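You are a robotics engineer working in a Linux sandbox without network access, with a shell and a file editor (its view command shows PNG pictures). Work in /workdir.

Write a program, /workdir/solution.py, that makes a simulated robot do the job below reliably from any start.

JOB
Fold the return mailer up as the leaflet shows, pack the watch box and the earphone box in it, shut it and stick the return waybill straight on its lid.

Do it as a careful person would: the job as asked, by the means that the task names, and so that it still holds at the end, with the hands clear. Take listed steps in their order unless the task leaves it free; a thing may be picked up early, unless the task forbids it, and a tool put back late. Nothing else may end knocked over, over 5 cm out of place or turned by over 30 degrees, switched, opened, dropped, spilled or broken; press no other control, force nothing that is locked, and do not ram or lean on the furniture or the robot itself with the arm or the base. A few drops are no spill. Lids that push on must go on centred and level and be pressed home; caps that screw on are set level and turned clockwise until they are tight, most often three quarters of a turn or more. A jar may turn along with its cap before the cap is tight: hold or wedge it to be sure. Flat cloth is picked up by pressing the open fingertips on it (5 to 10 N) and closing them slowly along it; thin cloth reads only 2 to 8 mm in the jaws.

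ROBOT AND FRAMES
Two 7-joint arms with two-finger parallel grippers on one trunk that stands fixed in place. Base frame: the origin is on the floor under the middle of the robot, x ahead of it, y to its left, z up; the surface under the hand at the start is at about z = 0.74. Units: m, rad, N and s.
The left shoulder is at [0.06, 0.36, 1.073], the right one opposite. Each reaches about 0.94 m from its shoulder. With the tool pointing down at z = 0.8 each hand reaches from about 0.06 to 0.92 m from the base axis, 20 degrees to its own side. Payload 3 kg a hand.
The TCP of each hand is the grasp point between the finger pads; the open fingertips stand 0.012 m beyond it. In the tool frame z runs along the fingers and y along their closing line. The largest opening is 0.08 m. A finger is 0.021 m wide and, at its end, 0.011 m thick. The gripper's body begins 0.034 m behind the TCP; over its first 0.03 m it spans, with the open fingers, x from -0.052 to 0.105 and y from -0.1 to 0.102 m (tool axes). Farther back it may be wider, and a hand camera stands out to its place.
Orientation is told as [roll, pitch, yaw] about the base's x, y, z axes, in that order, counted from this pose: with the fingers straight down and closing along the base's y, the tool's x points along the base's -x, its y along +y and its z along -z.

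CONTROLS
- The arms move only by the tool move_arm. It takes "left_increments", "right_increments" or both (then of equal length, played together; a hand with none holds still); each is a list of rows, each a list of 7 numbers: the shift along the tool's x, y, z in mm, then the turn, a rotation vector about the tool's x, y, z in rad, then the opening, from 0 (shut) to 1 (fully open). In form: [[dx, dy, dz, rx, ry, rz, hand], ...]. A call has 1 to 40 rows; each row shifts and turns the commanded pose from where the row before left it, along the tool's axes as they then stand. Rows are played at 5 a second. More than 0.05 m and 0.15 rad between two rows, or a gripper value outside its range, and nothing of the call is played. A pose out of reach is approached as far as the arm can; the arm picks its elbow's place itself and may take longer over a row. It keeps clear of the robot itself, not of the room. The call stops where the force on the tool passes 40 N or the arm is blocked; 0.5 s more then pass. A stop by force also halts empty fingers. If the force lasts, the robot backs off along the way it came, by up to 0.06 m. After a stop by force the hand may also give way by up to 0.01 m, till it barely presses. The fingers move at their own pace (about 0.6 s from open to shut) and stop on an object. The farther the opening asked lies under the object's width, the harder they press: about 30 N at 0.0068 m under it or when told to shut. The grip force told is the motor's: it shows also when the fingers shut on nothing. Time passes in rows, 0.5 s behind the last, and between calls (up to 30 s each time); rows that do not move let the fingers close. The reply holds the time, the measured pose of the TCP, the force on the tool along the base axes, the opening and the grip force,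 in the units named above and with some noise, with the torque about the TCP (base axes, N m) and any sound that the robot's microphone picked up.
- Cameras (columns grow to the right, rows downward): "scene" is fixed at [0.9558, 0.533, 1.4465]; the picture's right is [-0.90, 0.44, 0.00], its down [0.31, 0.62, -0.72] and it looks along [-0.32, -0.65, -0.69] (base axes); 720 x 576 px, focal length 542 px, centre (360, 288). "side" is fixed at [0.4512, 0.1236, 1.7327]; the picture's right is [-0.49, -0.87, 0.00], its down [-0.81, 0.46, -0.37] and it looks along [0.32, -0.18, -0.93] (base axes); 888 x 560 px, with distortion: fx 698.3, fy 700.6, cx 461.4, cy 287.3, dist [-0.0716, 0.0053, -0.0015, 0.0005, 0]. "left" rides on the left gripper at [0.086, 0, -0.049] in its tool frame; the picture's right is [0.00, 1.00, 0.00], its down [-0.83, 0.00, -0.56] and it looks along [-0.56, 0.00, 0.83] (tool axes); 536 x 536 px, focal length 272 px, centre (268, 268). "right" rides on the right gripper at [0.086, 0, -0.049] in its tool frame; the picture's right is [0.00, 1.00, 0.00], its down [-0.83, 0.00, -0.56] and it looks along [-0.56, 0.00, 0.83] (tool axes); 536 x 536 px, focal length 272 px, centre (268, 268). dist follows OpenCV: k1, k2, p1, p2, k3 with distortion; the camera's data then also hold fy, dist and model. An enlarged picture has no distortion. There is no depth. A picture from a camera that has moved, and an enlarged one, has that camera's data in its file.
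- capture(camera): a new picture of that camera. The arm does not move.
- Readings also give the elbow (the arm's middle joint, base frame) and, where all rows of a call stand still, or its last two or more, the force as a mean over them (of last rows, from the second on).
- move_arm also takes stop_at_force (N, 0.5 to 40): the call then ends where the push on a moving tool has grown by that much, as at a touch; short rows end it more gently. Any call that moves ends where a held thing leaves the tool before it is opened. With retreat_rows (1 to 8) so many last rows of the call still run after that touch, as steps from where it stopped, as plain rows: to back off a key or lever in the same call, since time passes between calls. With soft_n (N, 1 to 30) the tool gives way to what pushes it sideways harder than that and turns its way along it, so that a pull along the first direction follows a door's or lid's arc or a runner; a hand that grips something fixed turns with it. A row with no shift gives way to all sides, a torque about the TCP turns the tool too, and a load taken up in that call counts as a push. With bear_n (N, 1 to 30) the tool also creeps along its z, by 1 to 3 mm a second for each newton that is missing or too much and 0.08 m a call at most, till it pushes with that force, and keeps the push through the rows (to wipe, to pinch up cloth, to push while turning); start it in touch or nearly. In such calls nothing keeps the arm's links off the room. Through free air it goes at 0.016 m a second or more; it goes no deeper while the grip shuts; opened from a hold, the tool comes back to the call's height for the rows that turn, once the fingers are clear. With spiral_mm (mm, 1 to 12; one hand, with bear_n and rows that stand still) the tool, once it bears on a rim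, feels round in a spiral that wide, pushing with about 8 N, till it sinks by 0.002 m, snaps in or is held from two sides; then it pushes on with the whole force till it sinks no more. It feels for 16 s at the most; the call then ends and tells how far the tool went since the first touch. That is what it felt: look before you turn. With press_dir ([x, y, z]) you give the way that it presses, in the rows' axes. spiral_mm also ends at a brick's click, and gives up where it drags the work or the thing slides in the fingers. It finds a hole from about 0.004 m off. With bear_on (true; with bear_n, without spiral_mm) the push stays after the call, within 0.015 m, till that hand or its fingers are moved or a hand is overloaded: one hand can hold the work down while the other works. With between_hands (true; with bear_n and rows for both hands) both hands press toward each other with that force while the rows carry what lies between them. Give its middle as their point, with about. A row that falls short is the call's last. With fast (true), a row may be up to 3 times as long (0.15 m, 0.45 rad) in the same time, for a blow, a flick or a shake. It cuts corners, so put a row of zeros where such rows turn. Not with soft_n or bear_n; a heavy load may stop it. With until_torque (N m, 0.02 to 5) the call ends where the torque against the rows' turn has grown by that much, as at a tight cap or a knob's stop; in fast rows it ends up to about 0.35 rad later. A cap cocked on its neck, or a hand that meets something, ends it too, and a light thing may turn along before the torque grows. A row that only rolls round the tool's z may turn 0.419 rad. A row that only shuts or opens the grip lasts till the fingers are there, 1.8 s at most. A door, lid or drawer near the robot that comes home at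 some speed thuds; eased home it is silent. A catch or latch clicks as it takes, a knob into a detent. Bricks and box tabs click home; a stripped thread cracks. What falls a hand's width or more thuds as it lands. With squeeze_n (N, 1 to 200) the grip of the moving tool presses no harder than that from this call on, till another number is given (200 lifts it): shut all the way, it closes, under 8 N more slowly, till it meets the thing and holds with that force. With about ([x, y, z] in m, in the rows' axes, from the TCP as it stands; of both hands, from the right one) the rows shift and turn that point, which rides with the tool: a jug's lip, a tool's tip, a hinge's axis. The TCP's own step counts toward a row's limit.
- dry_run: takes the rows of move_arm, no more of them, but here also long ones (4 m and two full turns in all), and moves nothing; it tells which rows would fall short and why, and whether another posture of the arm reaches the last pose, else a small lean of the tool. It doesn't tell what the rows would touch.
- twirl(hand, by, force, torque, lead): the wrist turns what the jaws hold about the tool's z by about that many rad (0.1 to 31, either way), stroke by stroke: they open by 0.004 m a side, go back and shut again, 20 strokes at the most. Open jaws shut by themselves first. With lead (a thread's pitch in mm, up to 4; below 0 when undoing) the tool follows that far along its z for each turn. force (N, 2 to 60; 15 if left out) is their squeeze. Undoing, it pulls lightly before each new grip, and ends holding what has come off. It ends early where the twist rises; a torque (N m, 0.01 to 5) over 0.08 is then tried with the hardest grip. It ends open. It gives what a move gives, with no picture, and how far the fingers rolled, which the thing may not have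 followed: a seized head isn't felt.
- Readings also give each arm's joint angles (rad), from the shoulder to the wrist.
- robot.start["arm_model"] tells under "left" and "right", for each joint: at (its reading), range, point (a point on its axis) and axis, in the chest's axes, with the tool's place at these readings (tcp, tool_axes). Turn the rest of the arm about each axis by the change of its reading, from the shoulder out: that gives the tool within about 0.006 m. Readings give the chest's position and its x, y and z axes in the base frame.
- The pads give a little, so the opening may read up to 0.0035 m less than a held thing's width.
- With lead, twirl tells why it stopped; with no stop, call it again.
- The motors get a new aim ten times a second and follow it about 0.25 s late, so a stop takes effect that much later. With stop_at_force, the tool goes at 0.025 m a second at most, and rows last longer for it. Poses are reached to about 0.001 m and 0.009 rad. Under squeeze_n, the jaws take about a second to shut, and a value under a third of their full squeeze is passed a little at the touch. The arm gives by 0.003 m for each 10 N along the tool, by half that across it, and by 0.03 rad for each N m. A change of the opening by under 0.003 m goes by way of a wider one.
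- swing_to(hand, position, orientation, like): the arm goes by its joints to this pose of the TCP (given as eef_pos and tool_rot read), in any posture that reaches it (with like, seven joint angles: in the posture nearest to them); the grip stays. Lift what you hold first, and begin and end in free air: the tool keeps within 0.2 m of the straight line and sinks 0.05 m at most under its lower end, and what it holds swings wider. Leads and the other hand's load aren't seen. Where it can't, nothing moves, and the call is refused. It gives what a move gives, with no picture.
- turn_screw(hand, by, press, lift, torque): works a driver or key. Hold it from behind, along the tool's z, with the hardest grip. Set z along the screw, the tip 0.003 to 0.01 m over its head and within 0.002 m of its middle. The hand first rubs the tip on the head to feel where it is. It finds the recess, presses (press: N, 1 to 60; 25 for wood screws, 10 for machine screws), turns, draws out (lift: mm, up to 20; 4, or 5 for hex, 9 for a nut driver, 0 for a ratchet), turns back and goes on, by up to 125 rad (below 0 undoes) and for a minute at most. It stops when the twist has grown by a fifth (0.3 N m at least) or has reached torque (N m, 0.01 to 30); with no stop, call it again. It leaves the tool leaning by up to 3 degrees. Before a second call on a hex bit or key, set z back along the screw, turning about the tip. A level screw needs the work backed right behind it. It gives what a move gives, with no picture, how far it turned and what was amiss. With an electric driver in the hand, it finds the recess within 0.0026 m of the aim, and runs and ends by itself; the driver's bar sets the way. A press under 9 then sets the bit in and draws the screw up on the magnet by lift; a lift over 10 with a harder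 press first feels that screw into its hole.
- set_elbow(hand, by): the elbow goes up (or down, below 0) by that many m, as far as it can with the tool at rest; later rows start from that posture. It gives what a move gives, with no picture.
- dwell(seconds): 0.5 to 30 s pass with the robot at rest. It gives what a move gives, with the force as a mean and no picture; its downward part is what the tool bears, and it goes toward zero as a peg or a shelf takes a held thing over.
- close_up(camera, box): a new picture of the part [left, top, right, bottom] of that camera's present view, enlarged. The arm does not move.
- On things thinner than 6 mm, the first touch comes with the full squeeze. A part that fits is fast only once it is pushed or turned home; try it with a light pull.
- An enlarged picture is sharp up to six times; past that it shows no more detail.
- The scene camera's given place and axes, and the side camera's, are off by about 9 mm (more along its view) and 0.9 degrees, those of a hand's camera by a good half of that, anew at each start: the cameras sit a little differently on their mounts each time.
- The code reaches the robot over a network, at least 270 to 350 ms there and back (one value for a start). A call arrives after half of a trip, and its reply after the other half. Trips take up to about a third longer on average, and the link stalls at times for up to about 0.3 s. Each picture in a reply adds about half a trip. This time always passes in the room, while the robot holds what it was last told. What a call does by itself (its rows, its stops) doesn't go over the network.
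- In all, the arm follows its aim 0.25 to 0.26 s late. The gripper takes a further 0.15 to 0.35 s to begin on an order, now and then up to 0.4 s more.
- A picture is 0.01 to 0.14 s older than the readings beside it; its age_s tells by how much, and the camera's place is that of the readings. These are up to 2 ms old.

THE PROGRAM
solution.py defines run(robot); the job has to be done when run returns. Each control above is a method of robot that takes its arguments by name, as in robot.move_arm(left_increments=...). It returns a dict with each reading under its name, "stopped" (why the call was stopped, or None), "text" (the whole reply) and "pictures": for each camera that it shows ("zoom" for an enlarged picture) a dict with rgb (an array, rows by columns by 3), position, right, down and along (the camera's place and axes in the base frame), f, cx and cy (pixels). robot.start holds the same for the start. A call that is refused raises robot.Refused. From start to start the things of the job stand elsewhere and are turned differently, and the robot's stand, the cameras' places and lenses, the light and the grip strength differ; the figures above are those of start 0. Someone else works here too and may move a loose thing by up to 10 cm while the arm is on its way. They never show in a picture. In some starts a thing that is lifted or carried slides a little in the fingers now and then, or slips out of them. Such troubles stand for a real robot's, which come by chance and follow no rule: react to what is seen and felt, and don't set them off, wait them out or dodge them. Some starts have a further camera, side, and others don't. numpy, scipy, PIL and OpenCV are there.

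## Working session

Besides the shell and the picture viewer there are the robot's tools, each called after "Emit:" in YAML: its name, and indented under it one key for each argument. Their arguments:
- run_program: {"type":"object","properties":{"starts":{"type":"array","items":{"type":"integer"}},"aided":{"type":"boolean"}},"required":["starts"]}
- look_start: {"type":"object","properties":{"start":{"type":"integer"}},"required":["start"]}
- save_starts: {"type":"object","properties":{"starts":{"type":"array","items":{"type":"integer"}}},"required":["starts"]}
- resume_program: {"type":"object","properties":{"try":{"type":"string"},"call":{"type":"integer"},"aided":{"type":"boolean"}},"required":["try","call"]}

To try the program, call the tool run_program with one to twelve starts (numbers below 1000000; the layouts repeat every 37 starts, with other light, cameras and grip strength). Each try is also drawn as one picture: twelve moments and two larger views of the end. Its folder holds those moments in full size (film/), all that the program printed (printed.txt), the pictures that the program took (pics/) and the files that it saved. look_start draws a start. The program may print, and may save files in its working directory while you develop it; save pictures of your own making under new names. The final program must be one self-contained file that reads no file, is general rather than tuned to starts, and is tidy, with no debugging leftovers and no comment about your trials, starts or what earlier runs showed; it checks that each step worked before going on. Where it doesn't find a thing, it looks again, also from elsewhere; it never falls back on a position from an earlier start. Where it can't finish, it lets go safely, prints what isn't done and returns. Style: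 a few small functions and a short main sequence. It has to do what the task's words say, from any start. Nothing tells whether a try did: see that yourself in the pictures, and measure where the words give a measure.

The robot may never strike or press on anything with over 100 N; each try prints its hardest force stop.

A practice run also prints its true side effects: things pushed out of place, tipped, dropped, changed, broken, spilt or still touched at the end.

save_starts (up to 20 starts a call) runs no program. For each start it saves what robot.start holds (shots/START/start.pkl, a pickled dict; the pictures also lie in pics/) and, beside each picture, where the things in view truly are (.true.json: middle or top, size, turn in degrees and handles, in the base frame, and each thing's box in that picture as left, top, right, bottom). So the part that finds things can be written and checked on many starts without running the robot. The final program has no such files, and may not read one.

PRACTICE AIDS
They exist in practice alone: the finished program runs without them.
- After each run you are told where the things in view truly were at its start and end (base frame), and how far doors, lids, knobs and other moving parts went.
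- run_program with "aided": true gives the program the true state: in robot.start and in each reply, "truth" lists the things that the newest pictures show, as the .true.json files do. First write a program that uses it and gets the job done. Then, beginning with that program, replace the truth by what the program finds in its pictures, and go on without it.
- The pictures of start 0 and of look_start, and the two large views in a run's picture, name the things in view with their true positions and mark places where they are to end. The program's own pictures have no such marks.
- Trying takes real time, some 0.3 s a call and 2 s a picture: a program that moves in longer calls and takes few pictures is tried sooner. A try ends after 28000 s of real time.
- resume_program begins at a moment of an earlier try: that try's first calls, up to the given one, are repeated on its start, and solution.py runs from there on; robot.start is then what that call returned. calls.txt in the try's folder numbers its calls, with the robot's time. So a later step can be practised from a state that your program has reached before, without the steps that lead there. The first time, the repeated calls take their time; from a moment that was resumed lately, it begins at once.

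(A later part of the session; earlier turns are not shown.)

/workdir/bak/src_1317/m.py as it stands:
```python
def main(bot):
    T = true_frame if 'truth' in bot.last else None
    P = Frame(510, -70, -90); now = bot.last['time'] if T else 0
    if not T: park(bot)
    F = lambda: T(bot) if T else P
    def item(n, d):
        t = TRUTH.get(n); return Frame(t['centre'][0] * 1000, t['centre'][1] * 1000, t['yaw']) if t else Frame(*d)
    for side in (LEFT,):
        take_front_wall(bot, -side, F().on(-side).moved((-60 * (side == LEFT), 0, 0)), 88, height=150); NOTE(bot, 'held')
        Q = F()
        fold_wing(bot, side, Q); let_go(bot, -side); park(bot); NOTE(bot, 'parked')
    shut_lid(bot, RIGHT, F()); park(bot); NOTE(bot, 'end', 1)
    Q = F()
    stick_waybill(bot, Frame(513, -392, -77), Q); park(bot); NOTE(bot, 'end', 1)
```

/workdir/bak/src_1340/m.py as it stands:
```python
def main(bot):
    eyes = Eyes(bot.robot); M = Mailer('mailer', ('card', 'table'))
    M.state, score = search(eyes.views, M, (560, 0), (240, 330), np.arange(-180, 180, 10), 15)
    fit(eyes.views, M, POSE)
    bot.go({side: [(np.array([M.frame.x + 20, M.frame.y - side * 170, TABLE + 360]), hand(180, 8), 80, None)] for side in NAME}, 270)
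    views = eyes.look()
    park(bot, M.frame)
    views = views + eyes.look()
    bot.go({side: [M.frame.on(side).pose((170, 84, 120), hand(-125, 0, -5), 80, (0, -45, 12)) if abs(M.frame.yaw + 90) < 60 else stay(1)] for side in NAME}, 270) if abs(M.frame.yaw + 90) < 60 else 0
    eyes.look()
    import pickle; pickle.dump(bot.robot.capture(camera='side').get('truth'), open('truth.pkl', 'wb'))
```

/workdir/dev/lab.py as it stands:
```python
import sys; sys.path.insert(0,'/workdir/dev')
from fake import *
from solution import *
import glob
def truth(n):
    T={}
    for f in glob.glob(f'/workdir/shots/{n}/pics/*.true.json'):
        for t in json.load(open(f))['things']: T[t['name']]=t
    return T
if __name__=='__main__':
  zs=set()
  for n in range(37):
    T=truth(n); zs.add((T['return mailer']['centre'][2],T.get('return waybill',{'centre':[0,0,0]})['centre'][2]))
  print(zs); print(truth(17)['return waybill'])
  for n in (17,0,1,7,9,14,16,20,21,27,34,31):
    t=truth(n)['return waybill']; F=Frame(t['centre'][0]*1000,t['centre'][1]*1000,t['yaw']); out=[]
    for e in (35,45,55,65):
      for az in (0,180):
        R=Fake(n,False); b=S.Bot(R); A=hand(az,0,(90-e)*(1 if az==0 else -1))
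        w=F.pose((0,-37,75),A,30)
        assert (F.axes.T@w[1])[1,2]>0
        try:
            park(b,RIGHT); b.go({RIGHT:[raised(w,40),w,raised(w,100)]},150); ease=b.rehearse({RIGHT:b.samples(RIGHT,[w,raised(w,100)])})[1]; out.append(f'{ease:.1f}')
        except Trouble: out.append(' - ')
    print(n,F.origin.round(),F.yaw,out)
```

```bash
cd /workdir && cat src/e_fold.py
```

```text
def press_down(frame, x, y, axes, gap=80):
    """Waypoints from over the card till the fingertips press on it."""
    spot = (-10 * np.sign(axes[2, 0]), 0, 12)
    return [frame.pose((x, y, z), axes, gap, spot, rows) for z, rows in ((40, None), (10, 3), (-4, 10))] + [stay(2)]


def slide_blank(job, way):
    """Cage the flat blank between two fingers, in opposite corners of its side flaps, and slide it along a way."""
    def finger(side, place, out, z, rows=None):
        corner = -side * (1 if way[-1].yaw > way[0].yaw else -1)
        facing = Frame(place.x, place.y, place.yaw + 180 * (sin(way[len(way) // 2].yaw) > 0), side)
        return facing.pose((173 + 0.7 * out, corner * (74 + out), z), hand(-90 - 35 * corner, 0, -5), 80, (0, -45, 12), rows)
    down = {side: [finger(side, way[0], *step) for step in ((10, 45), (10, 20), (10, 0.8, 8), (0, 0.8, 3))] for side in NAME}
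    rows = [int(shift(*pair) / 6) + 1 for pair in zip(way, way[1:])]
    along = {side: [finger(side, place, 0, 0.8, count) for place, count in zip(way[1:], rows)]
             + [finger(side, way[-1], 10, 2, 3), finger(side, way[-1], 10, 100)] for side in NAME}
    approach(job, job.mailer, {side: down[side] + along[side] for side in NAME}, 150)
    job.bot.move(down)
    job.bot.move(along)
    job.mailer.put(way[-1])


def bring_to_edge(job):
    """Slide the blank till it lies square, with its front wall jutting out over the table's edge."""
    for _ in range(6):
        way = find_way(job, job.edge + 90, (-130, 90), job.mailer.outline()[:, :2] + (0, np.clip(435 - job.edge, 0, 70)))
        frame = way[0]
        if 65 < frame.x - job.edge < 101 and abs(wrap(frame.yaw + 90)) < 6 and abs(frame.y - way[-1].y) < 25:
            return frame
        slide_blank(job, [place for place in way if abs(place.yaw - frame.yaw) < 52])
    raise Trouble('the blank does not get to the edge')


def raise_front_wall(job):
    """Lift the jutting wall with a finger while the other hand holds the base down."""
    frame = bring_to_edge(job)
    side = -nearer_hand(frame)

    def finger(point, rows=None):
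        return frame.on(side).pose(point, hand(90, 30), 0, (10, 0, 12), rows)

    def under(angle, rows=None):
        edge = np.array([60, -61.5 - 63 * cos(angle) - 1.5 * sin(angle), 1.5 + 63 * sin(angle) - 1.5 * cos(angle)])
        slope = max(angle, 60)
        return finger(edge + 18 * np.array([0, cos(slope), -sin(slope)]), rows)
    press = press_down(frame.on(-side), 60, 22, hand(-90, 30))
    reach = [finger((60, -140, 90)), finger((60, -140, 30)), finger((60, -140, -22), 4), under(-6, 4)]
    lift = [under(angle) for angle in range(0, 101, 5)] + [stay(4)] + [under(angle) for angle in range(85, 30, -10)]
    approach(job, job.mailer, {-side: press, side: reach + lift}, 150)
    job.bot.move({-side: press, side: reach})
    job.bot.move({side: lift + [finger((60, -135, 35)), reach[0]]})
    job.bot.move({-side: [raised(press[0], 60)]})


def raise_back_wall(job):
    """Draw the blank back on the table. One hand pins the back wall while the other swings the base up."""
    bot, way = job.bot, find_way(job, np.clip(525, job.edge + 75, job.edge + 160), (-130, 80))
    side = -nearer_hand(way[-1])
    place = way[-1].on(side)

    def swung(angle):
        position, axes, gap, _ = hold_front(place, 80 + 0.38 * angle, 123 * sin(angle) + 2)
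        return position + place.axes @ Y * (123 - 123 * cos(angle)), axes, gap, None
    up, down = [swung(angle) for angle in range(4, 89, 4)] + [stay(3)], [swung(angle) for angle in range(82, 1, -8)]
    bend = [hold_front(place, angle) for angle in range(90, 126, 7)] + [stay(15), hold_front(place, 80)]
    hold(job, side, ahead=up + down + bend)
    carry(job, way, 80)
    pin = press_down(place.on(-side), 90, 104, hand(90, -22, 15), 0)
    approach(job, job.mailer, {-side: pin}, 150)
    bot.move({-side: pin})
    NOTE(bot, 'pinned')
    bot.move({side: up + down[:5]})
    bot.move({-side: [raised(pin[0], -20, 3), raised(pin[0], 160)]})
    bot.move({side: down[5:] + bend})


def work_way(job, side):
    """The way to a place where the hands reach, and have room for, one side of the mailer."""
    x = np.clip(525 if side == LEFT else 545, job.edge + 75, job.edge + 210)
    return find_way(job, x, (-110 if x > 520 else -80, 70) if side == LEFT else (-100, 90 + 1.5 * (x - 495)), SIDE_ROOM * (side == RIGHT))


def overbend_back_wall(job):
    """Card keeps a good half of a bend, so the back wall is pressed far over to make it stand upright."""
    bring(job, job.held.side if job.held else RIGHT, work_way(job, LEFT))
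    let_go(job)
    bot, frame, start = job.bot, find(job, job.mailer, {'front': 68}), job.mailer.state['back']

    def behind(angle, reach=218, off=0, rows=None):
        point = (35, 61.5 + reach * cos(angle) + off * sin(angle), 1.5 + reach * sin(angle) - off * cos(angle))
        lean = np.interp(angle, (40, 110, 132, 150), (-22, 5, 40, 36))
        return frame.pose(point, hand(-90, lean), 0, (10, 0, 12), rows)
    press = press_down(frame.on(LEFT), 200, 0, hand(0, -5))
    over = [raised(behind(start - 5, 262), 90), behind(start - 5, 262), behind(start - 3, 238), behind(start + 3, 226)]
    over += [behind(angle) for angle in np.linspace(start + 8, 125, 18)]
    flat = [behind(angle, reach, 2, 3) for angle, reach in ((131, 190), (135, 150), (139, 110), (142, 80), (146, 58))]
    away = [behind(146, 58, 2, 2), behind(138, 60, 6), behind(125, 120, 15), behind(110, 200, 15), behind(100, 230, 15), behind(80, 290)]
    approach(job, job.mailer, {LEFT: press, RIGHT: over + flat + away}, 230)
    bot.move({LEFT: press})
    bot.move({RIGHT: over + flat})
    bot.move({RIGHT: [behind(160, 54, 2, 6), stay(3)]})
    NOTE(bot, 'flat')
    bot.wait(4)
    bot.move({RIGHT: away})
    bot.move({LEFT: [raised(press[0], 130)]})


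def fold_ears(job, side):
    """Hook the back ear from under the wing, then push both ears in with the back of a finger."""
    bring(job, -side, work_way(job, side))
    hold(job, -side)
    bot, frame = job.bot, find(job, job.mailer).on(side)

    def around(angle, reach, off):
        return np.array([100 + reach * cos(angle) + off * sin(angle), 61.5 - reach * sin(angle) + off * cos(angle), 0])

    def front(angle, out=0):
        return frame.pose(around(angle, 42, 11) * [1, -1, 1] + (out, 0, 38), hand(-90, -10), 80, (0, 45, 12))

    def hook(angle, out=0, back=6):
        azimuth, lean, tilt, gap, reach = (np.interp(angle, (-35, 0, 90), values) for values in (
            (255, 215, 145), (35, 52, 46), (-5, 3, 15), (80, 80, 51), (50, 50, 40)))
        return frame.pose(around(angle, reach, 3) + (out, back, 45), hand(azimuth, lean, tilt), gap, (0, gap / 2, 8))

    def back(angle, out=0):
        sunk, azimuth = (np.interp(angle, (60, 150), values) for values in ((0, 6), (-74, -86)))
        return frame.pose(around(angle, 42, 11) + (out, sunk, 37), hand(azimuth, -28), 80, (0, 45, 12))

    bot.visit(side, [raised(hook(-35, 45, 14), 50), hook(-35, 20, 14), hook(-35, 0, 14)] + [hook(angle) for angle in range(-30, 91, 10)]
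              + [stay(4)] + [hook(angle) for angle in range(75, 20, -15)] + [hook(25, 30), raised(hook(25, 75, -60), 60)], 90)
    NOTE(bot, 'hooked')
    bot.visit(side, [raised(front(-25), 50)] + [front(angle) for angle in range(-25, 146, 10)] + [stay(8)]
              + [front(angle) for angle in range(135, 60, -10)] + [front(60, 45)], 100)
    bot.visit(side, [raised(back(25, 45), 35), back(25, 30)] + [back(angle) for angle in range(25, 156, 10)] + [stay(8)]
              + [back(angle) for angle in range(145, 60, -10)] + [back(60, 35), raised(back(70, 110), 55)], 60)


def raise_side_wall(job, side):
    """The other hand lifts the mailer by its front wall so that a finger gets under the side flap."""
    hold(job, -side)
    bot, frame, slack = job.bot, find(job, job.mailer).on(side), job.mailer.state.get(('inner', -side), 0) < 45

    def under(angle, out=0, up=0, rows=None):
        slope = max(angle, 42)
        edge = np.array([103.3 + 130 * cos(angle) + 1.5 * sin(angle), -5, 1.5 + 130 * sin(angle) - 1.5 * cos(angle)])
        axes = hand(180 - 25 * max(angle - 30, 0) / 60, 48)
        return frame.pose(edge - 20 * np.array([cos(slope), 0, sin(slope)]) + (out, 0, up), axes, 0, (10, 0, 12), rows)
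    if slack:
        lift, reach = [(70, 0), (58, 100)], [under(28, 60), under(28, 15, rows=5)]
        lower = [(66, 50, under(28, rows=4)), (74, 0, under(28, rows=8)), (89, 0, under(32, rows=4))]
    else:
        lift, reach = [(89, 130)], [under(0, 50, 110), under(0, 0, 112, 5)]
        lower = [(89, 120 * (1 - angle / 48), under(angle, 0, 120 * (1 - angle / 48), 3)) for angle in range(0, 49, 12)]
    fold = [under(angle) for angle in range(36 if slack else 52, 95, 4)] + [stay(4)]
    fold += [under(angle) for angle in range(85, 35, -9)] + [under(40, 35, 20)]
    bot.go({side: reach + fold}, 100)
    bot.move({-side: [hold_front(job.held, *step) for step in lift] + [stay(2)]}, step=14)
    bot.move({side: reach})
    bot.move({-side: [hold_front(job.held, angle, up, pose[3]) for angle, up, pose in lower], side: [pose for *_, pose in lower]})
    NOTE(bot, 'on finger')
    bot.move({side: fold})


def nudge_back_wall(job, frame, angle=89):
    """Jolts let the back wall sink open: set it upright again."""
    def behind(angle, reach=222, rows=None):
        point = (62, 63 + reach * cos(angle), 1.5 + reach * sin(angle))
        return frame.pose(point, hand(-90, 0, -15), 0, (10, 0, 12), rows)
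    job.bot.visit(frame.side, [behind(58, 300), behind(58), behind(72, rows=4), behind(angle, rows=12), stay(3),
                               behind(angle - 8, rows=6), behind(angle - 10, 290)], 285)
    NOTE(job.bot, 'nudged')


def roll_side_wall(job, side):
    """One finger wraps the flap over and down, the other backs the outer wall."""
    hold(job, -side)
    bot, frame = job.bot, find(job, job.mailer).on(side)
    if job.mailer.state.get(('inner', -side), 0) < 45:
        nudge_back_wall(job, frame)

    def finger(x, z, gap, tilt, rows=None):
        return frame.pose((x, -4, z), hand(-90, -6, tilt), gap, (0, gap / 2, 12), rows)
    upright = [finger(x, z, 10, -22) for x, z in ((250, 100), (246, 74), (226, 58))]
    upright += [finger(116 + 108 * cos(angle), 1.5 + 108 * sin(angle), np.interp(angle, (48, 72), (10, 45)), -20) for angle in range(30, 91, 6)]
    over = [finger(x, z, 45, tilt, 2) for x, z, tilt in ((104, 108, -17), (92, 104, -20), (80, 98, -23), (72, 88, -25), (67, 76, -25))]
    down = [finger(x, z, gap, tilt, 3) for x, z, gap, tilt in (
        (66, 64, 45, -22), (67, 52, 42, -16), (73, 40, 35, -10), (82, 32, 26, -6), (89, 30, 18, -3))]
    bot.visit(side, upright + over + [stay(2)] + down + [stay(2)], 110)
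    NOTE(bot, 'down')
    seat_tabs(bot, frame)


def seat_tabs(bot, frame):
    """Squeeze the double wall and draw it down till both its tabs click into the base."""
    def astride(z, gap, rows=None, x=100):
        return frame.pose((x, -4, z), hand(-90, -6), gap, rows=rows)
    clicks = 0
    for gap, z in ((7, 22), (7, 19), (4, 20), (8.5, 20)):
        for path in ([astride(38, gap, 6, 99), stay(4)], [astride(z, gap, 5), stay(3)]):
            bot.move({frame.side: path})
            clicks += bot.last['text'].count('click')
        NOTE(bot, f'pressed {z} {bot.pose(frame.side)[0][2] - 752:.1f} {clicks}')
        if clicks >= 2:
            break
    bot.move({frame.side: [astride(24, gap, 3), stay(3, 30), astride(28, 30, 3), astride(110, 30)]})
```

```bash
cd /workdir && cat src/f_shut.py src/m.py src/z_dev.py
```

```text
def make_room(job):
    """Take the tray to where the hands can get at the boxes, the feeder and its lid."""
    x = max(505, job.edge + 55)
    bring(job, LEFT, find_way(job, x, (-150, 40 - 4.5 * (x - 505)), rim(oblong(380, 300))))
    let_go(job)


def grip(job, box):
    """Shut the left hand on a box. One at the limit of reach is first drawn nearer with the hand leaning."""
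    bot, place = job.bot, find(job, box)
    position, axes, _, _ = place.pose((0, 0, 7), hand(180 * (cos(place.yaw) > 0)))
    out = (position - bot.arm[LEFT].points[1]) * (1, 1, 0)
    excess, out = np.linalg.norm(out) - 760, out / np.linalg.norm(out)
    path = [(position, axes, 80, 6), stay(4, 0)]
    if excess > 0:
        lean, near = turn(np.cross(out, Z), 12), position - out * (excess + 10)
        position = position + (lean - np.eye(3)) @ (12 * Z) + 4 * Z
        path = [(position, lean @ axes, 80, 6), stay(4, 0), (near + 6 * Z, None, 0, 8), stay(3, 76), (near, axes, 80, 4), stay(4, 0)]
    path = [raised(path[0], 70)] + path
    approach(job, box, {LEFT: path}, 270)
    bot.move({LEFT: path})
    if abs(bot.width(LEFT) - box.size[1]) > 6:
        raise Trouble(f'the {box.name} is not in the jaws')


def pack(job, box):
    """The first box goes on the base and the second across it, with the hand tilted clear of the lid."""
    make_room(job)
    bot, frame = job.bot, find(job, job.mailer)
    point, axes = ((0, 5, 31), hand(-90)) if box is job.boxes[0] else ((0, -7, 69), hand(0, 0, 25))
    drop, over, beside = (frame.pose(at, axes, 0, (0, 0, 9)) for at in (point, (0, -22, 110), (-280, -50, 110)))
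    grip(job, box)
    position = bot.aim[LEFT][0]
    x, y, _ = frame.local(position)
    bot.move({LEFT: [(position + 90 * Z, None, 0, None), (frame.point((min(x, -280), y, 110)), None, 0, None)]}, step=25)
    approach(job, job.mailer, {LEFT: [beside, over, drop]}, 100)
    bot.move({LEFT: [over, raised(drop, 15, 5), raised(drop, 0, 4), stay(2)]}, step=30)
    NOTE(bot, 'lowered')
    bot.move({LEFT: [stay(4, box.size[1] + 8), (over[0], None, None, 6), (frame.point((-60, -90, 200)), None, None, None)]})


def lid_frame(frame, pitch=-4):
    """Origin on the lid's crease, z up the lid, which is pitched from upright toward the front."""
    return frame.moved((0, 66, 64.3), pitch)


def fold_tuck(job):
    """Pinch the tuck flap from above and turn it down toward the front."""
    hold(job, LEFT)
    frame = find(job, job.mailer)

    def pinch(angle, gap=0, out=0, rows=None):
        return lid_frame(frame).moved((0, 0, 120), angle).pose((55, 0, 36 + out), hand(180, 50), gap, rows=rows)
    turning = [pinch(angle) for angle in range(8, 97, 8)] + [stay(8)] + [pinch(angle) for angle in range(88, 47, -8)]
    job.bot.visit(RIGHT, [pinch(0, 60, 50), pinch(0, 60, 0, 4), stay(4, 0)] + turning + [stay(3, 40), pinch(48, 40, 50)], 285)


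def fold_wing(job, side):
    """One finger wraps the wing over, the other backs the lid; a squeeze makes the fold stay."""
    hold(job, -side, 60 * (side == LEFT))
    frame = find(job, job.mailer).on(side)

    def finger(x, y, gap, tilt, rows=None):
        return lid_frame(frame).pose((92 + x, y, 68), hand(180, 72, tilt), gap, (0, -gap / 2, 12), rows)
    wrap = [finger(*step, 2) for step in ((44, 14, 45, 17), (43, 0, 45, 17), (40, -11, 45, 20), (33, -23, 45, 23), (24, -31, 48, 25),
                                          (12, -36, 48, 25), (0, -37, 47, 22), (-12, -35, 42, 16), (-24, -28, 33, 10), (-30, -18, 22, 5))]
    flat = [finger(-31, -4.5, 6, 0, 4), stay(20, 0)]
    job.bot.visit(side, [finger(95, 28, 45, 17), finger(44, 28, 45, 17, 4)] + wrap + flat, 250)
    job.bot.move({side: [finger(-31, -10, 17, 0, 3)] + wrap[:4:-1] + [finger(60, -40, 60, 20, 6)]})


def shut_lid(job):
    """With a finger on the lid and one on the tuck flap, bend the flap in and lead it down behind the front wall."""
    let_go(job)
    bot, side = job.bot, nearer_hand(find(job, job.mailer))
    frame = job.mailer.frame.on(side)

    def tips(pitch, bend, back, front):
        lid = lid_frame(frame.moved((0, -min(pitch / 3, 5), 0)), pitch)
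        return frame.local(lid.point((0, 1.5, 120 - back))), frame.local(lid.moved((0, 0, 120), bend).point((0, 1.5, front)))

    def astride(pitch, bend, back, rows):
        behind, ahead = tips(pitch, bend, back, 32)
        _, y, z = behind - ahead
        return frame.pose((behind + ahead) / 2, hand(0, 0, np.degrees(np.arctan2(z, y))), np.hypot(y, z), rows=rows)

    def push(pitch, rows):
        return frame.pose(tips(pitch, 90, 42, 0)[0], hand(0), 80, (0, -40, 12), rows)
    catch = astride(6, 50, 13, 10)
    catch = [(catch[0] - 55 * catch[1][:, 2], *catch[1:]), catch, stay(2)]
    bend = [astride(*step, 4) for step in ((7, 66, 20), (8, 85, 30), (9, 102, 38), (10, 114, 42))] + [stay(2)]
    lead = [astride(pitch, 114, 42, 2) for pitch in range(14, 70, 5)] + [stay(2)]
    home = [push(70, 8), push(80, 5), push(90, 8), push(94, 4), stay(4)]
    approach(job, job.mailer, {side: catch + bend + lead + home}, 245)
    bot.move({side: catch + bend})
    NOTE(bot, 'bent')
    bot.move({side: lead})
    NOTE(bot, 'entered')
    bot.move({side: home})
    bot.move({side: [raised(home[2], 15, 5), raised(home[2], 100)]})


def scoop(place, azimuth, angle, gap, rows=None, out=0):
    """The pose whose lower finger bears the waybill's end, turned up by an angle about its first bend."""
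    axes = hand(azimuth, 0, (90 - SLOPE) * cos(azimuth)) @ turn(Y, 50)
    return place.pose((0, -20 - 31 * cos(angle) - out, 31 * sin(angle)), axes, gap, (0, -np.sign(axes[2, 1]) * gap / 2, -2), rows)


def peel_path(label, azimuth):
    label = label.moved((0, 0, FEEDER))
    reach = [raised(scoop(label, azimuth, 0, 36, out=25), 30), scoop(label, azimuth, -10, 36, 3, 25), scoop(label, azimuth, -10, 36, 4)]
    lift = [scoop(label, azimuth, angle, 36 - angle / 3, 2) for angle in np.linspace(0, SLOPE, 5)]
    peel = [scoop(label.moved(shift), azimuth, SLOPE, 0, rows) for shift, rows in (((0, -25, 50), 10), ((0, -25, 170), 6))]
    return reach + lift + [scoop(label, azimuth, SLOPE, 0, 6), stay(4)] + peel


def lay_path(frame, azimuth):
    def held(angle, up, gap=0, rows=2, out=0):
        shift = (0, 76.5 - 4 * (1 - angle / (SLOPE + 6)) - 71 * cos(angle), 66 + 71 * sin(angle) + up)
        return scoop(frame.moved(shift), azimuth, SLOPE, gap, rows, out)
    down = [held(SLOPE + 6, 45), held(SLOPE + 6, 0, rows=6)] + [held(angle, 1) for angle in np.linspace(SLOPE, 0, 8)]
    return down + [stay(3), held(0, 1, 24, 5), held(0, 1, 24, 10, 35), held(0, 80, 24, 5, 45)]


def stick_waybill(job):
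    """Pinch the waybill's jutting end, peel it off and lay it on the lid, far end first."""
    bot, frame, label = job.bot, find(job, job.mailer), find(job, job.waybill)
    azimuth = max((0, 180), key=lambda way: min(bot.best_posture(RIGHT, path)[0] for path in (peel_path(label, way), lay_path(frame, way))))
    peel, lay = peel_path(label, azimuth), lay_path(frame, azimuth)
    approach(job, job.waybill, {RIGHT: peel}, 150)
    bot.move({RIGHT: peel[:-2]})
    NOTE(bot, 'pinched'); LAB(job, label)
    bot.move({RIGHT: peel[-2:]})
    NOTE(bot, 'peeled'); LAB(job, label)
    bot.go({RIGHT: lay}, 190)
    LAB(job, frame)
    bot.move({RIGHT: lay})
    NOTE(bot, 'laid'); LAB(job, frame)


def press_waybill(job):
    """Dab along the waybill with the fingertips."""
    lid = find(job, job.mailer).moved((0, 1.5, 66))
    dabs = [lid.pose((0, y, z), hand(0), 0, rows=rows) for y in (20, 40, 0, -20, -40)
            for z, rows in ((14 + 16 * (y == -40), 2), (-4.5, 4), (-4.5, 2), (14, 2))]
    path = [raised(dabs[0], 40)] + dabs + [raised(dabs[-1], 80)]
    approach(job, job.mailer, {RIGHT: path}, 150)
    job.bot.move({RIGHT: path})
    NOTE(job.bot, 'stuck'); LAB(job, lid)


def folded(folds, share=0.75):
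    """A check that the pictures show some folds near the angles at which they should rest."""
    def check(job):
        find(job, job.mailer, folds)
        return all(job.mailer.state[fold] > share * angle for fold, angle in folds.items())
    return check


def packed(job, box):
    frame = find(job, job.mailer)
    inside = Thing(box.name, (box.colour[0], 'card'), box.size, z=3 + 18 * job.boxes.index(box))
    inside.put(frame)
    job.eyes.track(inside)
    DEV_PACKED(job, inside)
    if Match(job.eyes.views, inside).agreement() > 0.6 and (abs(frame.local(inside.solids()[0])[:, :2]) < (98, 64)).all():
        box.state = inside.state
    return 'z' in box.state


def steps(job):
    """Each step of the job as its name, its action and the check that it has worked."""
    yield 'finding the things', survey, None
    yield 'raising the front wall', raise_front_wall, folded({'front': 46})
    yield 'creasing the back wall', raise_back_wall, folded({'back': 32})
    yield 'raising the back wall', overbend_back_wall, folded({'back': 80})
    for side, name in NAME.items():
        yield f'folding the {name} ears', partial(fold_ears, side=side), folded({('front ear', side): 80, ('back ear', side): 80})
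        yield f'raising the {name} wall', partial(raise_side_wall, side=side), folded({('outer', side): 42})
        yield f'locking the {name} wall', partial(roll_side_wall, side=side), folded({('outer', side): 90, ('top', side): 81, ('inner', side): 98}, 0.85)
    for box in job.boxes:
        yield f'packing the {box.name}', partial(pack, box=box), partial(packed, box=box)
    yield 'folding the tuck flap', fold_tuck, folded({'tuck': 47})
    for side in (RIGHT, LEFT):
        yield f'folding the {NAME[side]} wing', partial(fold_wing, side=side), folded({('wing', side): 100})
    yield 'shutting the lid', shut_lid, folded({'lid': 90, 'tuck': 88}, 0.9)
    yield 'laying the waybill on the lid', stick_waybill, None
    yield 'pressing the waybill on', press_waybill, None


def attempt(job, action, check):
    for _ in range(4):
        try:
            action(job)
            if not check or check(job):
                return True
        except Trouble as trouble:
            REPORT(job, trouble)
            back_off(job)
    return False


def run(robot):
    job = Job(robot)
    todo = DEV_START(job, list(steps(job)))
    while todo and DEV_STEP(job, todo[0][0]) and attempt(job, *todo[0][1:]):
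        todo.pop(0)
    back_off(job)
    with suppress(Trouble):
        park(job)
    if todo:
        print('Not done:', ', '.join(name for name, _, _ in todo))
    DEV_END(job)
import pickle, base64, traceback, time as _time
np.set_printoptions(precision=1, suppress=True, linewidth=220)
TRUTH, SEEN, TRACKS, STATES, LOG, DEV = {}, {}, [], {}, [], {'n': 0, 't': 0, 'quiet': False}
KEY = {'front wall': 'front', 'back wall': 'back', 'lid': 'lid', 'tuck flap': 'tuck'}
KEY.update({f'{n} {a}': (b, s) for s, n in NAME.items() for a, b in (('front ear', 'front ear'), ('back ear', 'back ear'), ('lid wing', 'wing'), ('outer wall', 'outer'), ('wall top', 'top'), ('inner wall', 'inner'))})
def short(k): return k if isinstance(k, str) else 'LR'[k[1] > 0] + k[0].replace('ront ', '').replace('ack ', '')
class Spy:
    def __init__(s, robot): s.robot, s.start, s.Refused = robot, robot.start, robot.Refused; s.note(robot.start)
    def note(s, r):
        DEV['t'] = r.get('time') or DEV['t']
        for t in r.get('truth') or []:
            n = t['name'].replace('return mailer ', ''); t['t'] = DEV['t']; TRUTH[n] = t
            if n in ('label feeder', 'watch box', 'earphone box'):
                p = np.r_[np.array(t['centre']) * 1000, t['yaw']]; old = SEEN.setdefault(n, p)
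                if (np.linalg.norm(p[:3] - old[:3]) > 8 or abs((p[3] - old[3] + 90) % 180 - 90) > 8) and p[2] < 780 and t['tilt'] < 100:
                    print(f"   ~ {DEV['t']:.0f}s {n} moved", old, '->', p); SEEN[n] = p
    def __getattr__(s, name):
        def call(**k):
            DEV['n'] += 1; r = getattr(s.robot, name)(**k); s.note(r)
            if r.get('stopped') and name != 'capture': print(f"   ! {DEV['t']:.0f}s #{DEV['n']}", r['stopped'][:200])
            if name == 'move_arm': LOG.append((DEV['n'], DEV['t'], {a: b for a, b in r.items() if a not in ('pictures', 'text')}))
            return r
        return call
def angles(now=True):
    return {KEY[n]: t['now'] for n, t in TRUTH.items() if n in KEY and (not now or DEV['t'] - t['t'] < 0.01 + now)}
def NOTE(bot, tag=''):
    if 'return mailer' not in TRUTH: return
    t = TRUTH['return mailer']
    print(f"  {DEV['t']:.0f}s {tag} |", ' '.join(f'{short(k)}={v:.0f}' for k, v in angles(1e-3).items() if abs(v) > 4), '| M', np.array(t['centre']) * 1000 - [0, 0, 741], t['yaw'], t['tilt'],
          '| F', *(np.linalg.norm(bot.force(s)).round() for s in NAME), f'w {bot.width(LEFT):.1f} {bot.width(RIGHT):.1f}')
def LAB(job, F):
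    job.eyes.look()
    if 'return waybill' not in TRUTH: return
    t = TRUTH['return waybill']; print('   label', F.local(np.array(t['centre']) * 1000), t['yaw'] - F.yaw, t['tilt'], f"age {DEV['t'] - t['t']:.0f}")
    record(job.eyes, job.waybill, dict(job.waybill.state), (), 'lab', tcp=job.bot.pose(RIGHT))
def record(eyes, thing, before, folds, kind, **k):
    TRACKS.append(dict(n=DEV['n'], t=DEV['t'], views=[(v.camera, v.call, v.balls) for v in eyes.views], mounts={c: m.copy() for c, m in eyes.mounts.items()}, tables=eyes.tables, name=thing.name, colour=thing.colour, size=thing.size,
                       before=before, folds=folds, after=dict(thing.state), truth=dict(TRUTH), kind=kind, **k))
def miss(thing):
    t = TRUTH.get({'mailer': 'return mailer', 'waybill': 'return waybill'}.get(thing.name, thing.name))
    if not t: return None
    per = 360 if thing.name == 'mailer' else 180
    return np.array([thing.state['x'] - t['centre'][0] * 1000, thing.state['y'] - t['centre'][1] * 1000, (thing.state['yaw'] - t['yaw'] + per / 2) % per - per / 2])
_track, _moved, _view = Eyes.track, Eyes.moved, Eyes.view
def dev_view(eyes, camera, picture):
    v = _view(eyes, camera, picture); DEV[camera] = v.call = DEV.get(camera, -1) + 1; v.balls = np.vstack([eyes.bot.follow(side, None)[2][0] for side in NAME]); return v
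def dev_track(eyes, thing, folds=()):
    before, t0 = dict(thing.state), _time.process_time(); ok = _track(eyes, thing, folds); record(eyes, thing, before, folds, 'track', ok=ok); e = miss(thing)
    if e is None:
        if folds or not ok: print(f"  {DEV['t']:.0f}s see {thing.name}", ok, np.array([thing.state[k] for k in POSE]), ' '.join(f'{short(k)}={v:.0f}' for k, v in thing.state.items() if k in Mailer.PANELS))
        return ok
    A = angles(8) if thing.name == 'mailer' else {}
    bad = ' '.join(f'{short(k)}={thing.state.get(k, 0):.0f}/{v:.0f}' for k, v in A.items() if abs(thing.state.get(k, 0) - v) > 9 or k in folds)
    if folds or not ok or abs(e).max() > 2.5: print(f"  {DEV['t']:.0f}s see {thing.name}", '' if ok else 'NOT FOUND', 'err', e, bad, f'cpu {_time.process_time() - t0:.1f}')
    if CHEAT and (abs(e).max() > 5 or not ok) and not thing.state.get('z', 0) % 75:
        print('   CHEAT pose'); ok = True
        for k, d in zip(POSE, e): thing.state[k] -= d
    for k, v in A.items():
        if CHEAT and abs(thing.state.get(k, 0) - v) > 18: print('   CHEAT', short(k), round(thing.state.get(k, 0)), v); thing.state[k] = v
    return ok
def dev_moved(eyes, thing):
    before = dict(thing.state); m = _moved(eyes, thing); record(eyes, thing, before, (), 'moved', ok=m); e = miss(thing)
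    if e is not None:
        true = np.hypot(*e[:2]) + 2 * abs(e[2])
        if m or true > 9: print(f"  {DEV['t']:.0f}s moved? {thing.name}", m, 'true', e)
        if CHEAT and (m and true < 8 or not m and true > 16): print('   CHEAT moved'); return not m
    return m
Eyes.view, Eyes.track, Eyes.moved = dev_view, dev_track, dev_moved
def REPORT(job, trouble):
    print(f"TROUBLE {DEV['t']:.0f}s #{DEV['n']}", trouble, [f'{f.name}:{f.lineno}' for f in traceback.extract_tb(trouble.__traceback__)][1:]); NOTE(job.bot, 'at trouble')
    DEV['troubles'] = DEV.get('troubles', 0) + 1
    if DEV['troubles'] > MAX_TROUBLES: raise Stop()
def DEV_PACKED(job, inside): print('   packed?', inside.name, job.mailer.frame.local(inside.frame.origin), round(inside.frame.yaw - job.mailer.frame.yaw), round(Match(job.eyes.views, inside).agreement(), 2))
class Stop(Exception): pass
def DEV_START(job, todo):
    if RESUME:
        for t, s in zip([job.mailer, job.waybill] + job.boxes, RESUME['things']): t.state = s
        job.edge, job.held = RESUME['edge'], RESUME['held'] and Frame(*RESUME['held']); job.bot.aim, job.bot.gap = RESUME['aim'], RESUME['gap']
        job.eyes.mounts, job.eyes.tables, job.eyes.moment = RESUME['mounts'], RESUME['tables'], None
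        todo = todo[[n for n, _, _ in todo].index(RESUME['step']):]
    return todo
def DEV_STEP(job, name):
    print(f"== {DEV['t']:.0f}s #{DEV['n']} {name}", *([np.array([job.mailer.state[k] for k in POSE]), job.edge] if job.edge else []))
    h = job.held
    STATES[DEV['n']] = dict(step=name, things=[dict(t.state) for t in [job.mailer, job.waybill] + job.boxes], edge=job.edge, held=h and (h.x, h.y, h.yaw, h.side), aim=dict(job.bot.aim), gap=dict(job.bot.gap),
                            mounts={c: m.copy() for c, m in job.eyes.mounts.items()}, tables=job.eyes.tables, model=job.bot.robot.start['arm_model'])
    if name == STOP_AT: raise Stop()
    return True
def DEV_END(job): NOTE(job.bot, 'end')
def dev_run(robot):
    if RESUME: robot.start.setdefault('arm_model', RESUME['model']); robot.start['pictures'] = {}; DEV['n'] = RESUME['n']
    try: _run(Spy(robot))
    except Stop: print('stopped')
    finally: pickle.dump(dict(tracks=TRACKS, states=STATES, log=LOG), open('dev.pkl', 'wb'))
```

```bash
cd /workdir && ls runs | tail -8 && ls runs/056_start2 && head -c 1500 runs/056_start2/calls.txt && cat runs/056_start2/printed.txt | head -40 && cat dev/log.py && cat dev/rep.py
```

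```text
055_start7
055_start9
056_start14
056_start17
056_start2
056_start21
056_start7
056_start9
calls.txt
dev.pkl
film
film.png
pics
printed.txt
solution.py
1 7.9 s move_arm
2 8.2 s capture
3 8.8 s capture
4 9.3 s capture
5 9.8 s capture
6 14.4 s move_arm
7 14.7 s capture
8 15.3 s capture
9 15.9 s capture
10 16.4 s capture
11 51.4 s move_arm
12 55.6 s swing_to
13 57.0 s swing_to
14 58.4 s swing_to
15 59.9 s swing_to
16 61.3 s swing_to
17 62.7 s swing_to
18 64.1 s swing_to
19 65.5 s swing_to
20 67.0 s swing_to
21 68.5 s swing_to
22 69.0 s capture
23 69.5 s capture
24 70.1 s capture
25 70.6 s capture
26 75.3 s move_arm
27 85.3 s move_arm
28 88.2 s swing_to
29 89.5 s swing_to
30 91.0 s swing_to
31 92.7 s swing_to
32 98.4 s move_arm
33 101.3 s swing_to
34 104.5 s swing_to
35 104.8 s capture
36 105.4 s capture
37 105.9 s capture
38 106.5 s capture
39 118.7 s swing_to
40 120.2 s swing_to
41 121.9 s swing_to
42 123.3 s swing_to
43 124.7 s swing_to
44 126.1 s swing_to
45 131.3 s move_arm
46 134.3 s swing_to
47 135.7 s swing_to
48 137.1 s swing_to
49 137.5 s capture
50 138.1 s capture
51 138.6 s capture
52 139.1 s capture
53 143.8 s move_arm
54 147.7 s move_arm
55 150.5 s swing_to
56 156.2 s move_arm
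57 159.4 s swing_to
58 159.8 s capture
59 160.3 s capture
60 160.8 s capture
61 161.4 s capture
62 173.2 s swing_to
63 174.7 s swing_to
64 176.2 s swing_to
65 177.7 s swing_to
66 179.1 s swing_to
67 184.0 s move_arm
68 187.1 s swing_to
69 187.6 s capture
70 188.1 s capture
71 188.7 s capture
72 189.2 s capture
73 192.9 s move_arm
74 195.6 s move_arm
75 198.6 s move_arm
76 204.2 s move_arm
77 207.1 s swing_to
78 207.4 s capture
79 208.0 s capt== 0s #0 finding the things
  14s see mailer  err [-7.2  3.9 -0.4]  cpu 1.7
   CHEAT pose
== 14s #10 raising the front wall [472.7  22.9 -96.9] 285.0
TROUBLE 193s #73 an arm fell short ['raise_front_wall:849', 'move:264']
  193s at trouble |  | M [376.  16.   1.] -89.0 0 | F 1.0 1.0 w 79.8 0.2
TROUBLE 239s #92 an arm fell short ['raise_front_wall:849', 'move:264']
  239s at trouble |  | M [376.  16.   1.] -89.0 0 | F 1.0 1.0 w 79.8 0.0
TROUBLE 285s #111 an arm fell short ['raise_front_wall:849', 'move:264']
  285s at trouble |  | M [376.  16.   1.] -89.0 0 | F 0.0 1.0 w 79.8 0.1
TROUBLE 330s #130 an arm fell short ['raise_front_wall:849', 'move:264']
  330s at trouble |  | M [376.  16.   1.] -89.0 0 | F 1.0 1.0 w 79.8 0.2
Not done: raising the front wall, creasing the back wall, raising the back wall, folding the left ears, raising the left wall, locking the left wall, folding the right ears, raising the right wall, locking the right wall, packing the earphone box, packing the watch box, folding the tuck flap, folding the right wing, folding the left wing, shutting the lid, laying the waybill on the lid, pressing the waybill on
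  350s end |  | M [376.  16.   1.] -89.0 0 | F 1.0 1.0 w 79.8 80.2
import sys,pickle,glob,numpy as np
np.set_printoptions(precision=2,suppress=True,linewidth=220)
def load(run): return pickle.load(open(glob.glob(f'/workdir/runs/{run}/dev.pkl')[0],'rb'))
if __name__=='__main__':
    d=load(sys.argv[1]); a,b=int(sys.argv[2]),int(sys.argv[3])
    for n,t,r in d['log']:
        if a<=n<=b:
            print(n,f'{t:.0f}s',r['stopped'] or '',r.get('sound',''))
            for s in('left','right'): print('    ',s[0],np.round(np.array(r[s+'_eef_pos'])*1000-[0,0,740]),np.round(np.degrees(r[s+'_tool_rot'])),'q',np.array(r[s+'_joint angles']),'F',np.array(r[s+'_contact_force']),'elbow',np.array(r[s+'_elbow']))
# replay of recorded looks
import sys,os; sys.path.insert(0,'/workdir/dev'); os.chdir('/workdir')
from lab import *
import log as LG, time
from functools import lru_cache
def loadpic(f):
    p=json.load(open(f[:-4]+'.json')); p['rgb']=cv2.imread(f)[...,::-1].copy(); return p
def und(p):
    if 'dist' in p:
        K=lambda fy:np.array([[p['f'],0,p['cx']],[0,fy,p['cy']],[0,0,1]]); return cv2.undistort(p['rgb'],K(p['fy']),np.array(p['dist']),None,K(p['f']))
    return p['rgb']
@lru_cache(None)
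def run(r): return LG.load(r)
def tracks(r,name=None,kind=None):
    out,last=[],None
    for t in run(r)['tracks']:
        key=(t['n'],t['name'],t['kind'])
        if (name is None or t['name']==name) and (kind is None or t['kind']==kind) and key!=last: out.append(t); last=key
    return out
def views(r,t):
    V=[]
    for cam,k,balls in t['views']:
        fs=sorted(glob.glob(f'runs/{r}/pics/*_{cam}.png'))
        if 'resumed' in t: fs=[f for f in fs if '/000_' not in f]
        p=loadpic(fs[k]); v=S.View(cam,p,t['tables'][cam],t['mounts'][cam],balls); v.rgb=und(p); v.pic=p; V.append(v)
    return V
def thing(t,which='after'):
    return (S.Mailer if t['name']=='mailer' else S.Thing)(t['name'],t['colour'],t['size'],**{k:v for k,v in t[which].items() if isinstance(k,str)}).__class__ and mk(t,t[which])
def mk(t,state):
    o=(S.Mailer if t['name']=='mailer' else S.Thing)(t['name'],t['colour'],t['size']); o.state=dict(state); return o
def true_mailer(t):
    T=t['truth']; m=T['return mailer']; o=S.Mailer('mailer',('card','table')); o.state=dict(x=m['centre'][0]*1000,y=m['centre'][1]*1000,yaw=m['yaw'])
    o.state.update({S.KEY[n]:u['now'] for n,u in T.items() if n in S.KEY}); return o
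def show(V,things,colour=None,cols=4,w=480,out='/tmp/m.png',crop=None):
    ims=[]
    for v,th in zip(V,things if isinstance(things[0],list) else [things]*len(V)):
        im=v.rgb[...,::-1].copy()
        if colour: e=v.evidence(colour); im=(im*.7+np.where(e[...,None]>0,(0,40,76),np.where(e[...,None]<0,(76,0,0),0))).astype('u1')
        x0=y0=0; k=w/im.shape[1]
        if crop:
            c=v.project(th[0].frame.point((0,crop[1],50))[None])[0]; z=v.local(th[0].frame.point((0,crop[1],50))[None])[0,2]; r=v.focal*crop[0]/z; x0,y0=c-r; k=w/2/r
        im=cv2.warpAffine(im,np.array([[k,0,-x0*k],[0,k,-y0*k]]),(w,w),flags=cv2.INTER_CUBIC if k>1 else cv2.INTER_AREA)
        for t,col in zip(th,((0,255,255),(255,0,255),(255,255,0))):
            for s in (t.solids() if not getattr(t,'hide',0) else []):
                cv2.polylines(im,[cv2.convexHull(((v.project(s)-(x0,y0))*k*16).round().astype('i4'))],True,col,1,cv2.LINE_AA,4)
        ims.append(im)
    ims+=[0*ims[0]]*(-len(ims)%cols); cv2.imwrite(out,np.vstack([np.hstack(ims[i:i+cols]) for i in range(0,len(ims),cols)]))
```

```bash
cd /workdir && cat runs/056_start21/printed.txt | cut -c1-260 | head -80; echo; cat runs/056_start9/printed.txt | cut -c1-260| head -50
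```

```text
== 0s #0 finding the things
  15s see earphone box  err [ 0.9 -1.3  2.5]  cpu 1.2
== 15s #10 raising the front wall [556.1  43.7 -90.3] 436.0
  15s see earphone box  err [ 1.4 -1.8  2.7]  cpu 1.0
  80s see earphone box  err [ 1.4 -1.7  2.5]  cpu 1.1
  123s see mailer  err [-1.3 -0.2  0.7] front=35/34 cpu 2.0
== 123s #40 creasing the back wall [550.7  35.8 -80.3] 436.0
  123s see earphone box  err [ 1.6 -1.9  4.2]  cpu 1.1
  194s pinned | front=77 | M [529.  30.   0.] -90.0 0 | F 20.0 10.0 w 0.1 2.9
   ! 205s #66 stopped in row 7 (right hand): the force on the tool passed its limit at 40 N (the readings are from after the stop); the commanded pose is now the measured one
TROUBLE 205s #66 stopped in row 7 (right hand): the force on the tool passed its limit at 40 N (the readings are from after the stop); the commanded pose is now the measured one ['raise_back_wall:873', 'move:258']
  205s at trouble | back=26 front=68 | M [544.  24.   1.] -90.0 0 | F 1.0 1.0 w 0.1 3.0
  222s see earphone box  err [ 1.7 -2.1  2.9]  cpu 1.2
  278s pinned | front=78 | M [526.  19.   2.] -90.0 1 | F 20.0 2.0 w 0.1 2.8
  299s see mailer  err [ 1.1 -0.8  0.3] back=29/30 cpu 2.3
== 299s #108 raising the back wall [527.1  18.2 -89.7] 436.0
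  299s see earphone box  err [ 1.8 -2.2  4.8]  cpu 1.1
  322s see mailer  err [-0.4  0.1 -0.1] front=46/68 cpu 2.3
   CHEAT front 46 67.9
  359s flat | Rbear=-14 Lbear=-14 Lwing=-26 back=144 front=68 lid=-5 | M [519.  20.   0.] -92.0 0 | F 19.0 24.0 w 80.1 0.0
  378s see mailer  err [ 0.8 -0.4 -0.7] Lwing=0/-11 back=85/84 front=45/68 cpu 2.2
   CHEAT front 45 67.7
== 378s #138 folding the left ears [517.8  17.6 -91.7] 436.0
   CHEAT front 44 67.7
   CHEAT front 44 67.7
  435s hooked | Rbear=-7 back=82 front=81 | M [518.  18.   2.] -92.0 1 | F 1.0 1.0 w 72.5 2.8
  482s see mailer  err [ 0.9 -0.4  0.3] Lbear=88/72 Lfear=31/74 front=53/81 cpu 2.2
   CHEAT Lfear 31 74.2
   CHEAT front 53 81.1
== 482s #175 raising the left wall [518.9  16.6 -91.7] 436.0
   CHEAT front 36 81.1
   CHEAT Lfear 101 74.2
   CHEAT front 34 81.1
  507s on finger | Rbear=-7 Linner=9 Ltop=10 Louter=22 Lbear=72 Lfear=74 front=87 | M [519.  17.   2.] -92.0 1 | F 1.0 3.0 w 0.2 2.8
  521s see mailer  err [-1.6  0.3 -0.1] Louter=41/40 Lfear=95/83 front=31/88 cpu 2.1
   CHEAT front 31 87.9
== 521s #185 locking the left wall [516.4  17.3 -92.1] 436.0
   CHEAT Lfear 109 83.3
   CHEAT front 38 87.9
   CHEAT Lfear 104 83.3
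   CHEAT front 32 87.9
  541s nudged | Rbear=-7 Lwing=-11 back=84 front=88 | M [518.  17.   1.] -92.0 1 | F 2.0 1.0 w 0.0 2.8
   ! 566s #196 stopped in row 40 (left hand): the held thing left the tool; the commanded pose is now the measured one
  568s down | Linner=104 Ltop=64 Louter=89 Lbear=89 Lfear=90 Lwing=-11 back=82 front=88 | M [518.  18.   1.] -92.0 1 | F 2.0 2.0 w 18.7 2.8
  574s pressed 22 27.6 0 | Linner=117 Ltop=63 Louter=90 Lbear=90 Lfear=90 Lwing=-11 back=83 front=89 | M [518.  17.   1.] -92.0 0 | F 14.0 2.0 w 8.9 2.8
  579s pressed 19 25.8 0 | Linner=118 Ltop=62 Louter=90 Lbear=90 Lfear=90 Lwing=-11 back=83 front=89 | M [518.  17.   1.] -92.0 0 | F 17.0 3.0 w 8.6 2.8
  585s pressed 20 25.9 0 | Linner=118 Ltop=62 Louter=90 Lbear=90 Lfear=90 Lwing=-11 back=83 front=89 | M [518.  16.   1.] -92.0 0 | F 16.0 3.0 w 8.6 2.8
  590s pressed 20 24.0 0 | Linner=114 Ltop=65 Louter=90 Lbear=90 Lfear=90 Lwing=-11 back=83 front=89 | M [518.  16.   1.] -92.0 0 | F 13.0 3.0 w 9.5 2.8
  606s see mailer  err [ 2.  -0.8 -0.3] Linner=98/71 cpu 2.7
   CHEAT Linner 98 71.0
  606s see mailer  err [ 2.9 -1.2 -0.3] front=79/88 cpu 2.2
  606s see mailer  err [ 3.  -1.5 -0.3] front=79/88 cpu 2.3
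  627s nudged | Rbear=-7 Lwing=-11 back=84 front=88 | M [518.  18.   2.] -92.0 1 | F 1.0 0.0 w 0.0 2.8
   ! 650s #224 stopped in row 29 (left hand): the force on the tool passed its limit at 51 N (the readings are from after the stop); the commanded pose is now the measured one
TROUBLE 650s #224 stopped in row 29 (left hand): the force on the tool passed its limit at 51 N (the readings are from after the stop); the commanded pose is now the measured one ['roll_side_wall:987', 'visit:354', 'move:258']
  650s at trouble | Linner=69 Ltop=47 Louter=50 Lbear=81 Lfear=86 Lwing=-11 back=83 front=88 | M [519.  16.   1.] -92.0 0 | F 6.0 2.0 w 47.0 2.8
   CHEAT Ltop 82 35.9
  705s see mailer  err [3.2 1.3 0.1]  cpu 2.9
  722s nudged | Rbear=-7 Lfear=80 Lwing=-11 back=83 front=60 | M [518.  16.   2.] -92.0 2 | F 0.0 1.0 w 0.0 2.9
   ! 736s #259 stopped in row 27 (left hand): the force on the tool passed its limit at 46 N (the readings are from after the stop); the commanded pose is now the measured one
TROUBLE 736s #259 stopped in row 27 (left hand): the force on the tool passed its limit at 46 N (the readings are from after the stop); the commanded pose is now the measured one ['roll_side_wall:987', 'visit:354', 'move:258']
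  736s at trouble | Linner=71 Ltop=42 Louter=42 Lbear=80 Lfear=82 Lwing=-11 back=80 front=62 | M [519.  14.   2.] -92.0 1 | F 5.0 2.0 w 46.1 2.9
   CHEAT front 45 68.1
   CHEAT front 52 81.7
  797s nudged | Rbear=-7 Lwing=-11 back=83 front=82 | M [522.  13.   1.] -92.0 0 | F 1.0 1.0 w 0.0 2.5
   ! 819s #296 stopped in row 28 (left hand): the force on the tool passed its limit at 50 N (the readings are from after the stop); the commanded pose is now the measured one
TROUBLE 819s #296 stopped in row 28 (left hand): the force on the tool passed its limit at 50 N (the readings are from after the stop); the commanded pose is now the measured one ['roll_side_wall:987', 'visit:354', 'move:258']
  819s at trouble | Linner=74 Ltop=43 Louter=42 Lbear=80 Lfear=78 Lwing=-11 back=79 front=82 | M [523.  13.   1.] -92.0 0 | F 5.0 1.0 w 46.2 2.5
Not done: locking the left wall, folding the right ears, raising the right wall, locking the right wall, packing the earphone box, packing the watch box, folding the tuck flap, folding the right wing, folding the left wing, shutting the lid, laying the waybill
  846s end | Rbear=-7 Linner=71 Ltop=36 Louter=41 Lwing=-11 | M [522.  13.   0.] -92.0 0 | F 0.0 1.0 w 80.1 79.8

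== 0s #0 finding the things
  16s see mailer  err [-1.4  5.3 -1.1]  cpu 1.8
   CHEAT pose
== 16s #10 raising the front wall [ 569.5  -94.  -114.7] 434.0
  134s see mailer  err [-1.  -0.3 -0.3] front=37/38 cpu 2.0
== 134s #44 creasing the back wall [ 534.  -120.3  -96.3] 434.0
  187s pinned | front=78 | M [ 528. -120.    0.] -90.0 0 | F 4.0 22.0 w 2.7 0.1
  208s see mailer  err [ 0.3  1.  -0. ] back=31/31 cpu 2.5
== 208s #69 raising the back wall [ 526.3 -119.   -90. ] 434.0
  208s see watch box  err [1.4 2.6 0.3]  cpu 0.9
  230s see mailer  err [-0.2  0.7 -0.1] front=67/68 cpu 2.3
  259s flat | Rbear=-12 back=143 Lbear=-12 Lwing=-23 front=68 | M [ 517. -119.    0.] -92.0 0 | F 18.0 24.0 w 79.8 0.2
  276s see mailer  err [ 1.7  0.6 -0.5] back=88/84 Lwing=0/-10 cpu 2.3
== 276s #93 folding the left ears [ 515.7 -120.4  -92.5] 434.0
  345s hooked | Rbear=-6 back=83 front=88 | M [ 525. -111.    1.] -90.0 0 | F 2.0 1.0 w 71.7 2.9
TROUBLE 355s #118 an arm fell short ['fold_ears:931', 'visit:353', 'go:350', 'leap:328', 'move:264']
  355s at trouble | Rbear=-6 back=82 front=88 | M [ 525. -112.    1.] -90.0 0 | F 0.0 1.0 w 79.5 2.9
   CHEAT Lbear 0 44.2
  419s hooked | Rbear=-6 back=76 front=76 | M [ 525. -112.    1.] -90.0 1 | F 1.0 0.0 w 71.8 2.9
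TROUBLE 432s #146 an arm fell short ['fold_ears:931', 'visit:354', 'move:264']
  432s at trouble | Lfear=138 Lbear=48 Lwing=-11 front=76 | M [ 526. -112.    1.] -90.0 1 | F 1.0 1.0 w 79.8 2.9
   CHEAT Lfear 0 73.3
  505s hooked | Rbear=-6 Lfear=73 back=75 front=79 | M [ 527. -114.    1.] -90.0 0 | F 1.0 0.0 w 72.0 2.8
TROUBLE 520s #180 an arm fell short ['fold_ears:931', 'visit:354', 'move:264']
  520s at trouble | Lfear=135 Lbear=50 Lwing=-9 front=79 | M [ 527. -114.    1.] -90.0 0 | F 1.0 1.0 w 79.7 2.8
  591s hooked | Rbear=-6 Lfear=76 back=75 front=79 | M [ 528. -115.    1.] -90.0 1 | F 1.0 1.0 w 71.9 2.7
TROUBLE 606s #212 an arm fell short ['fold_ears:931', 'visit:354', 'move:264']
  606s at trouble | Lfear=136 Lbear=52 Lwing=-9 front=79 | M [ 527. -115.    1.] -90.0 1 | F 1.0 1.0 w 79.8 2.7
Not done: folding the left ears, raising the left wall, locking the left wall, folding the right ears, raising the right wall, locking the right wall, packing the earphone box, packing the watch box, folding the tuck flap, folding the right wing, folding the l
  626s end | Rbear=-6 Lfear=78 Lbear=52 Lwing=-9 | M [ 528. -115.    0.] -90.0 0 | F 1.0 1.0 w 79.9 79.8
```

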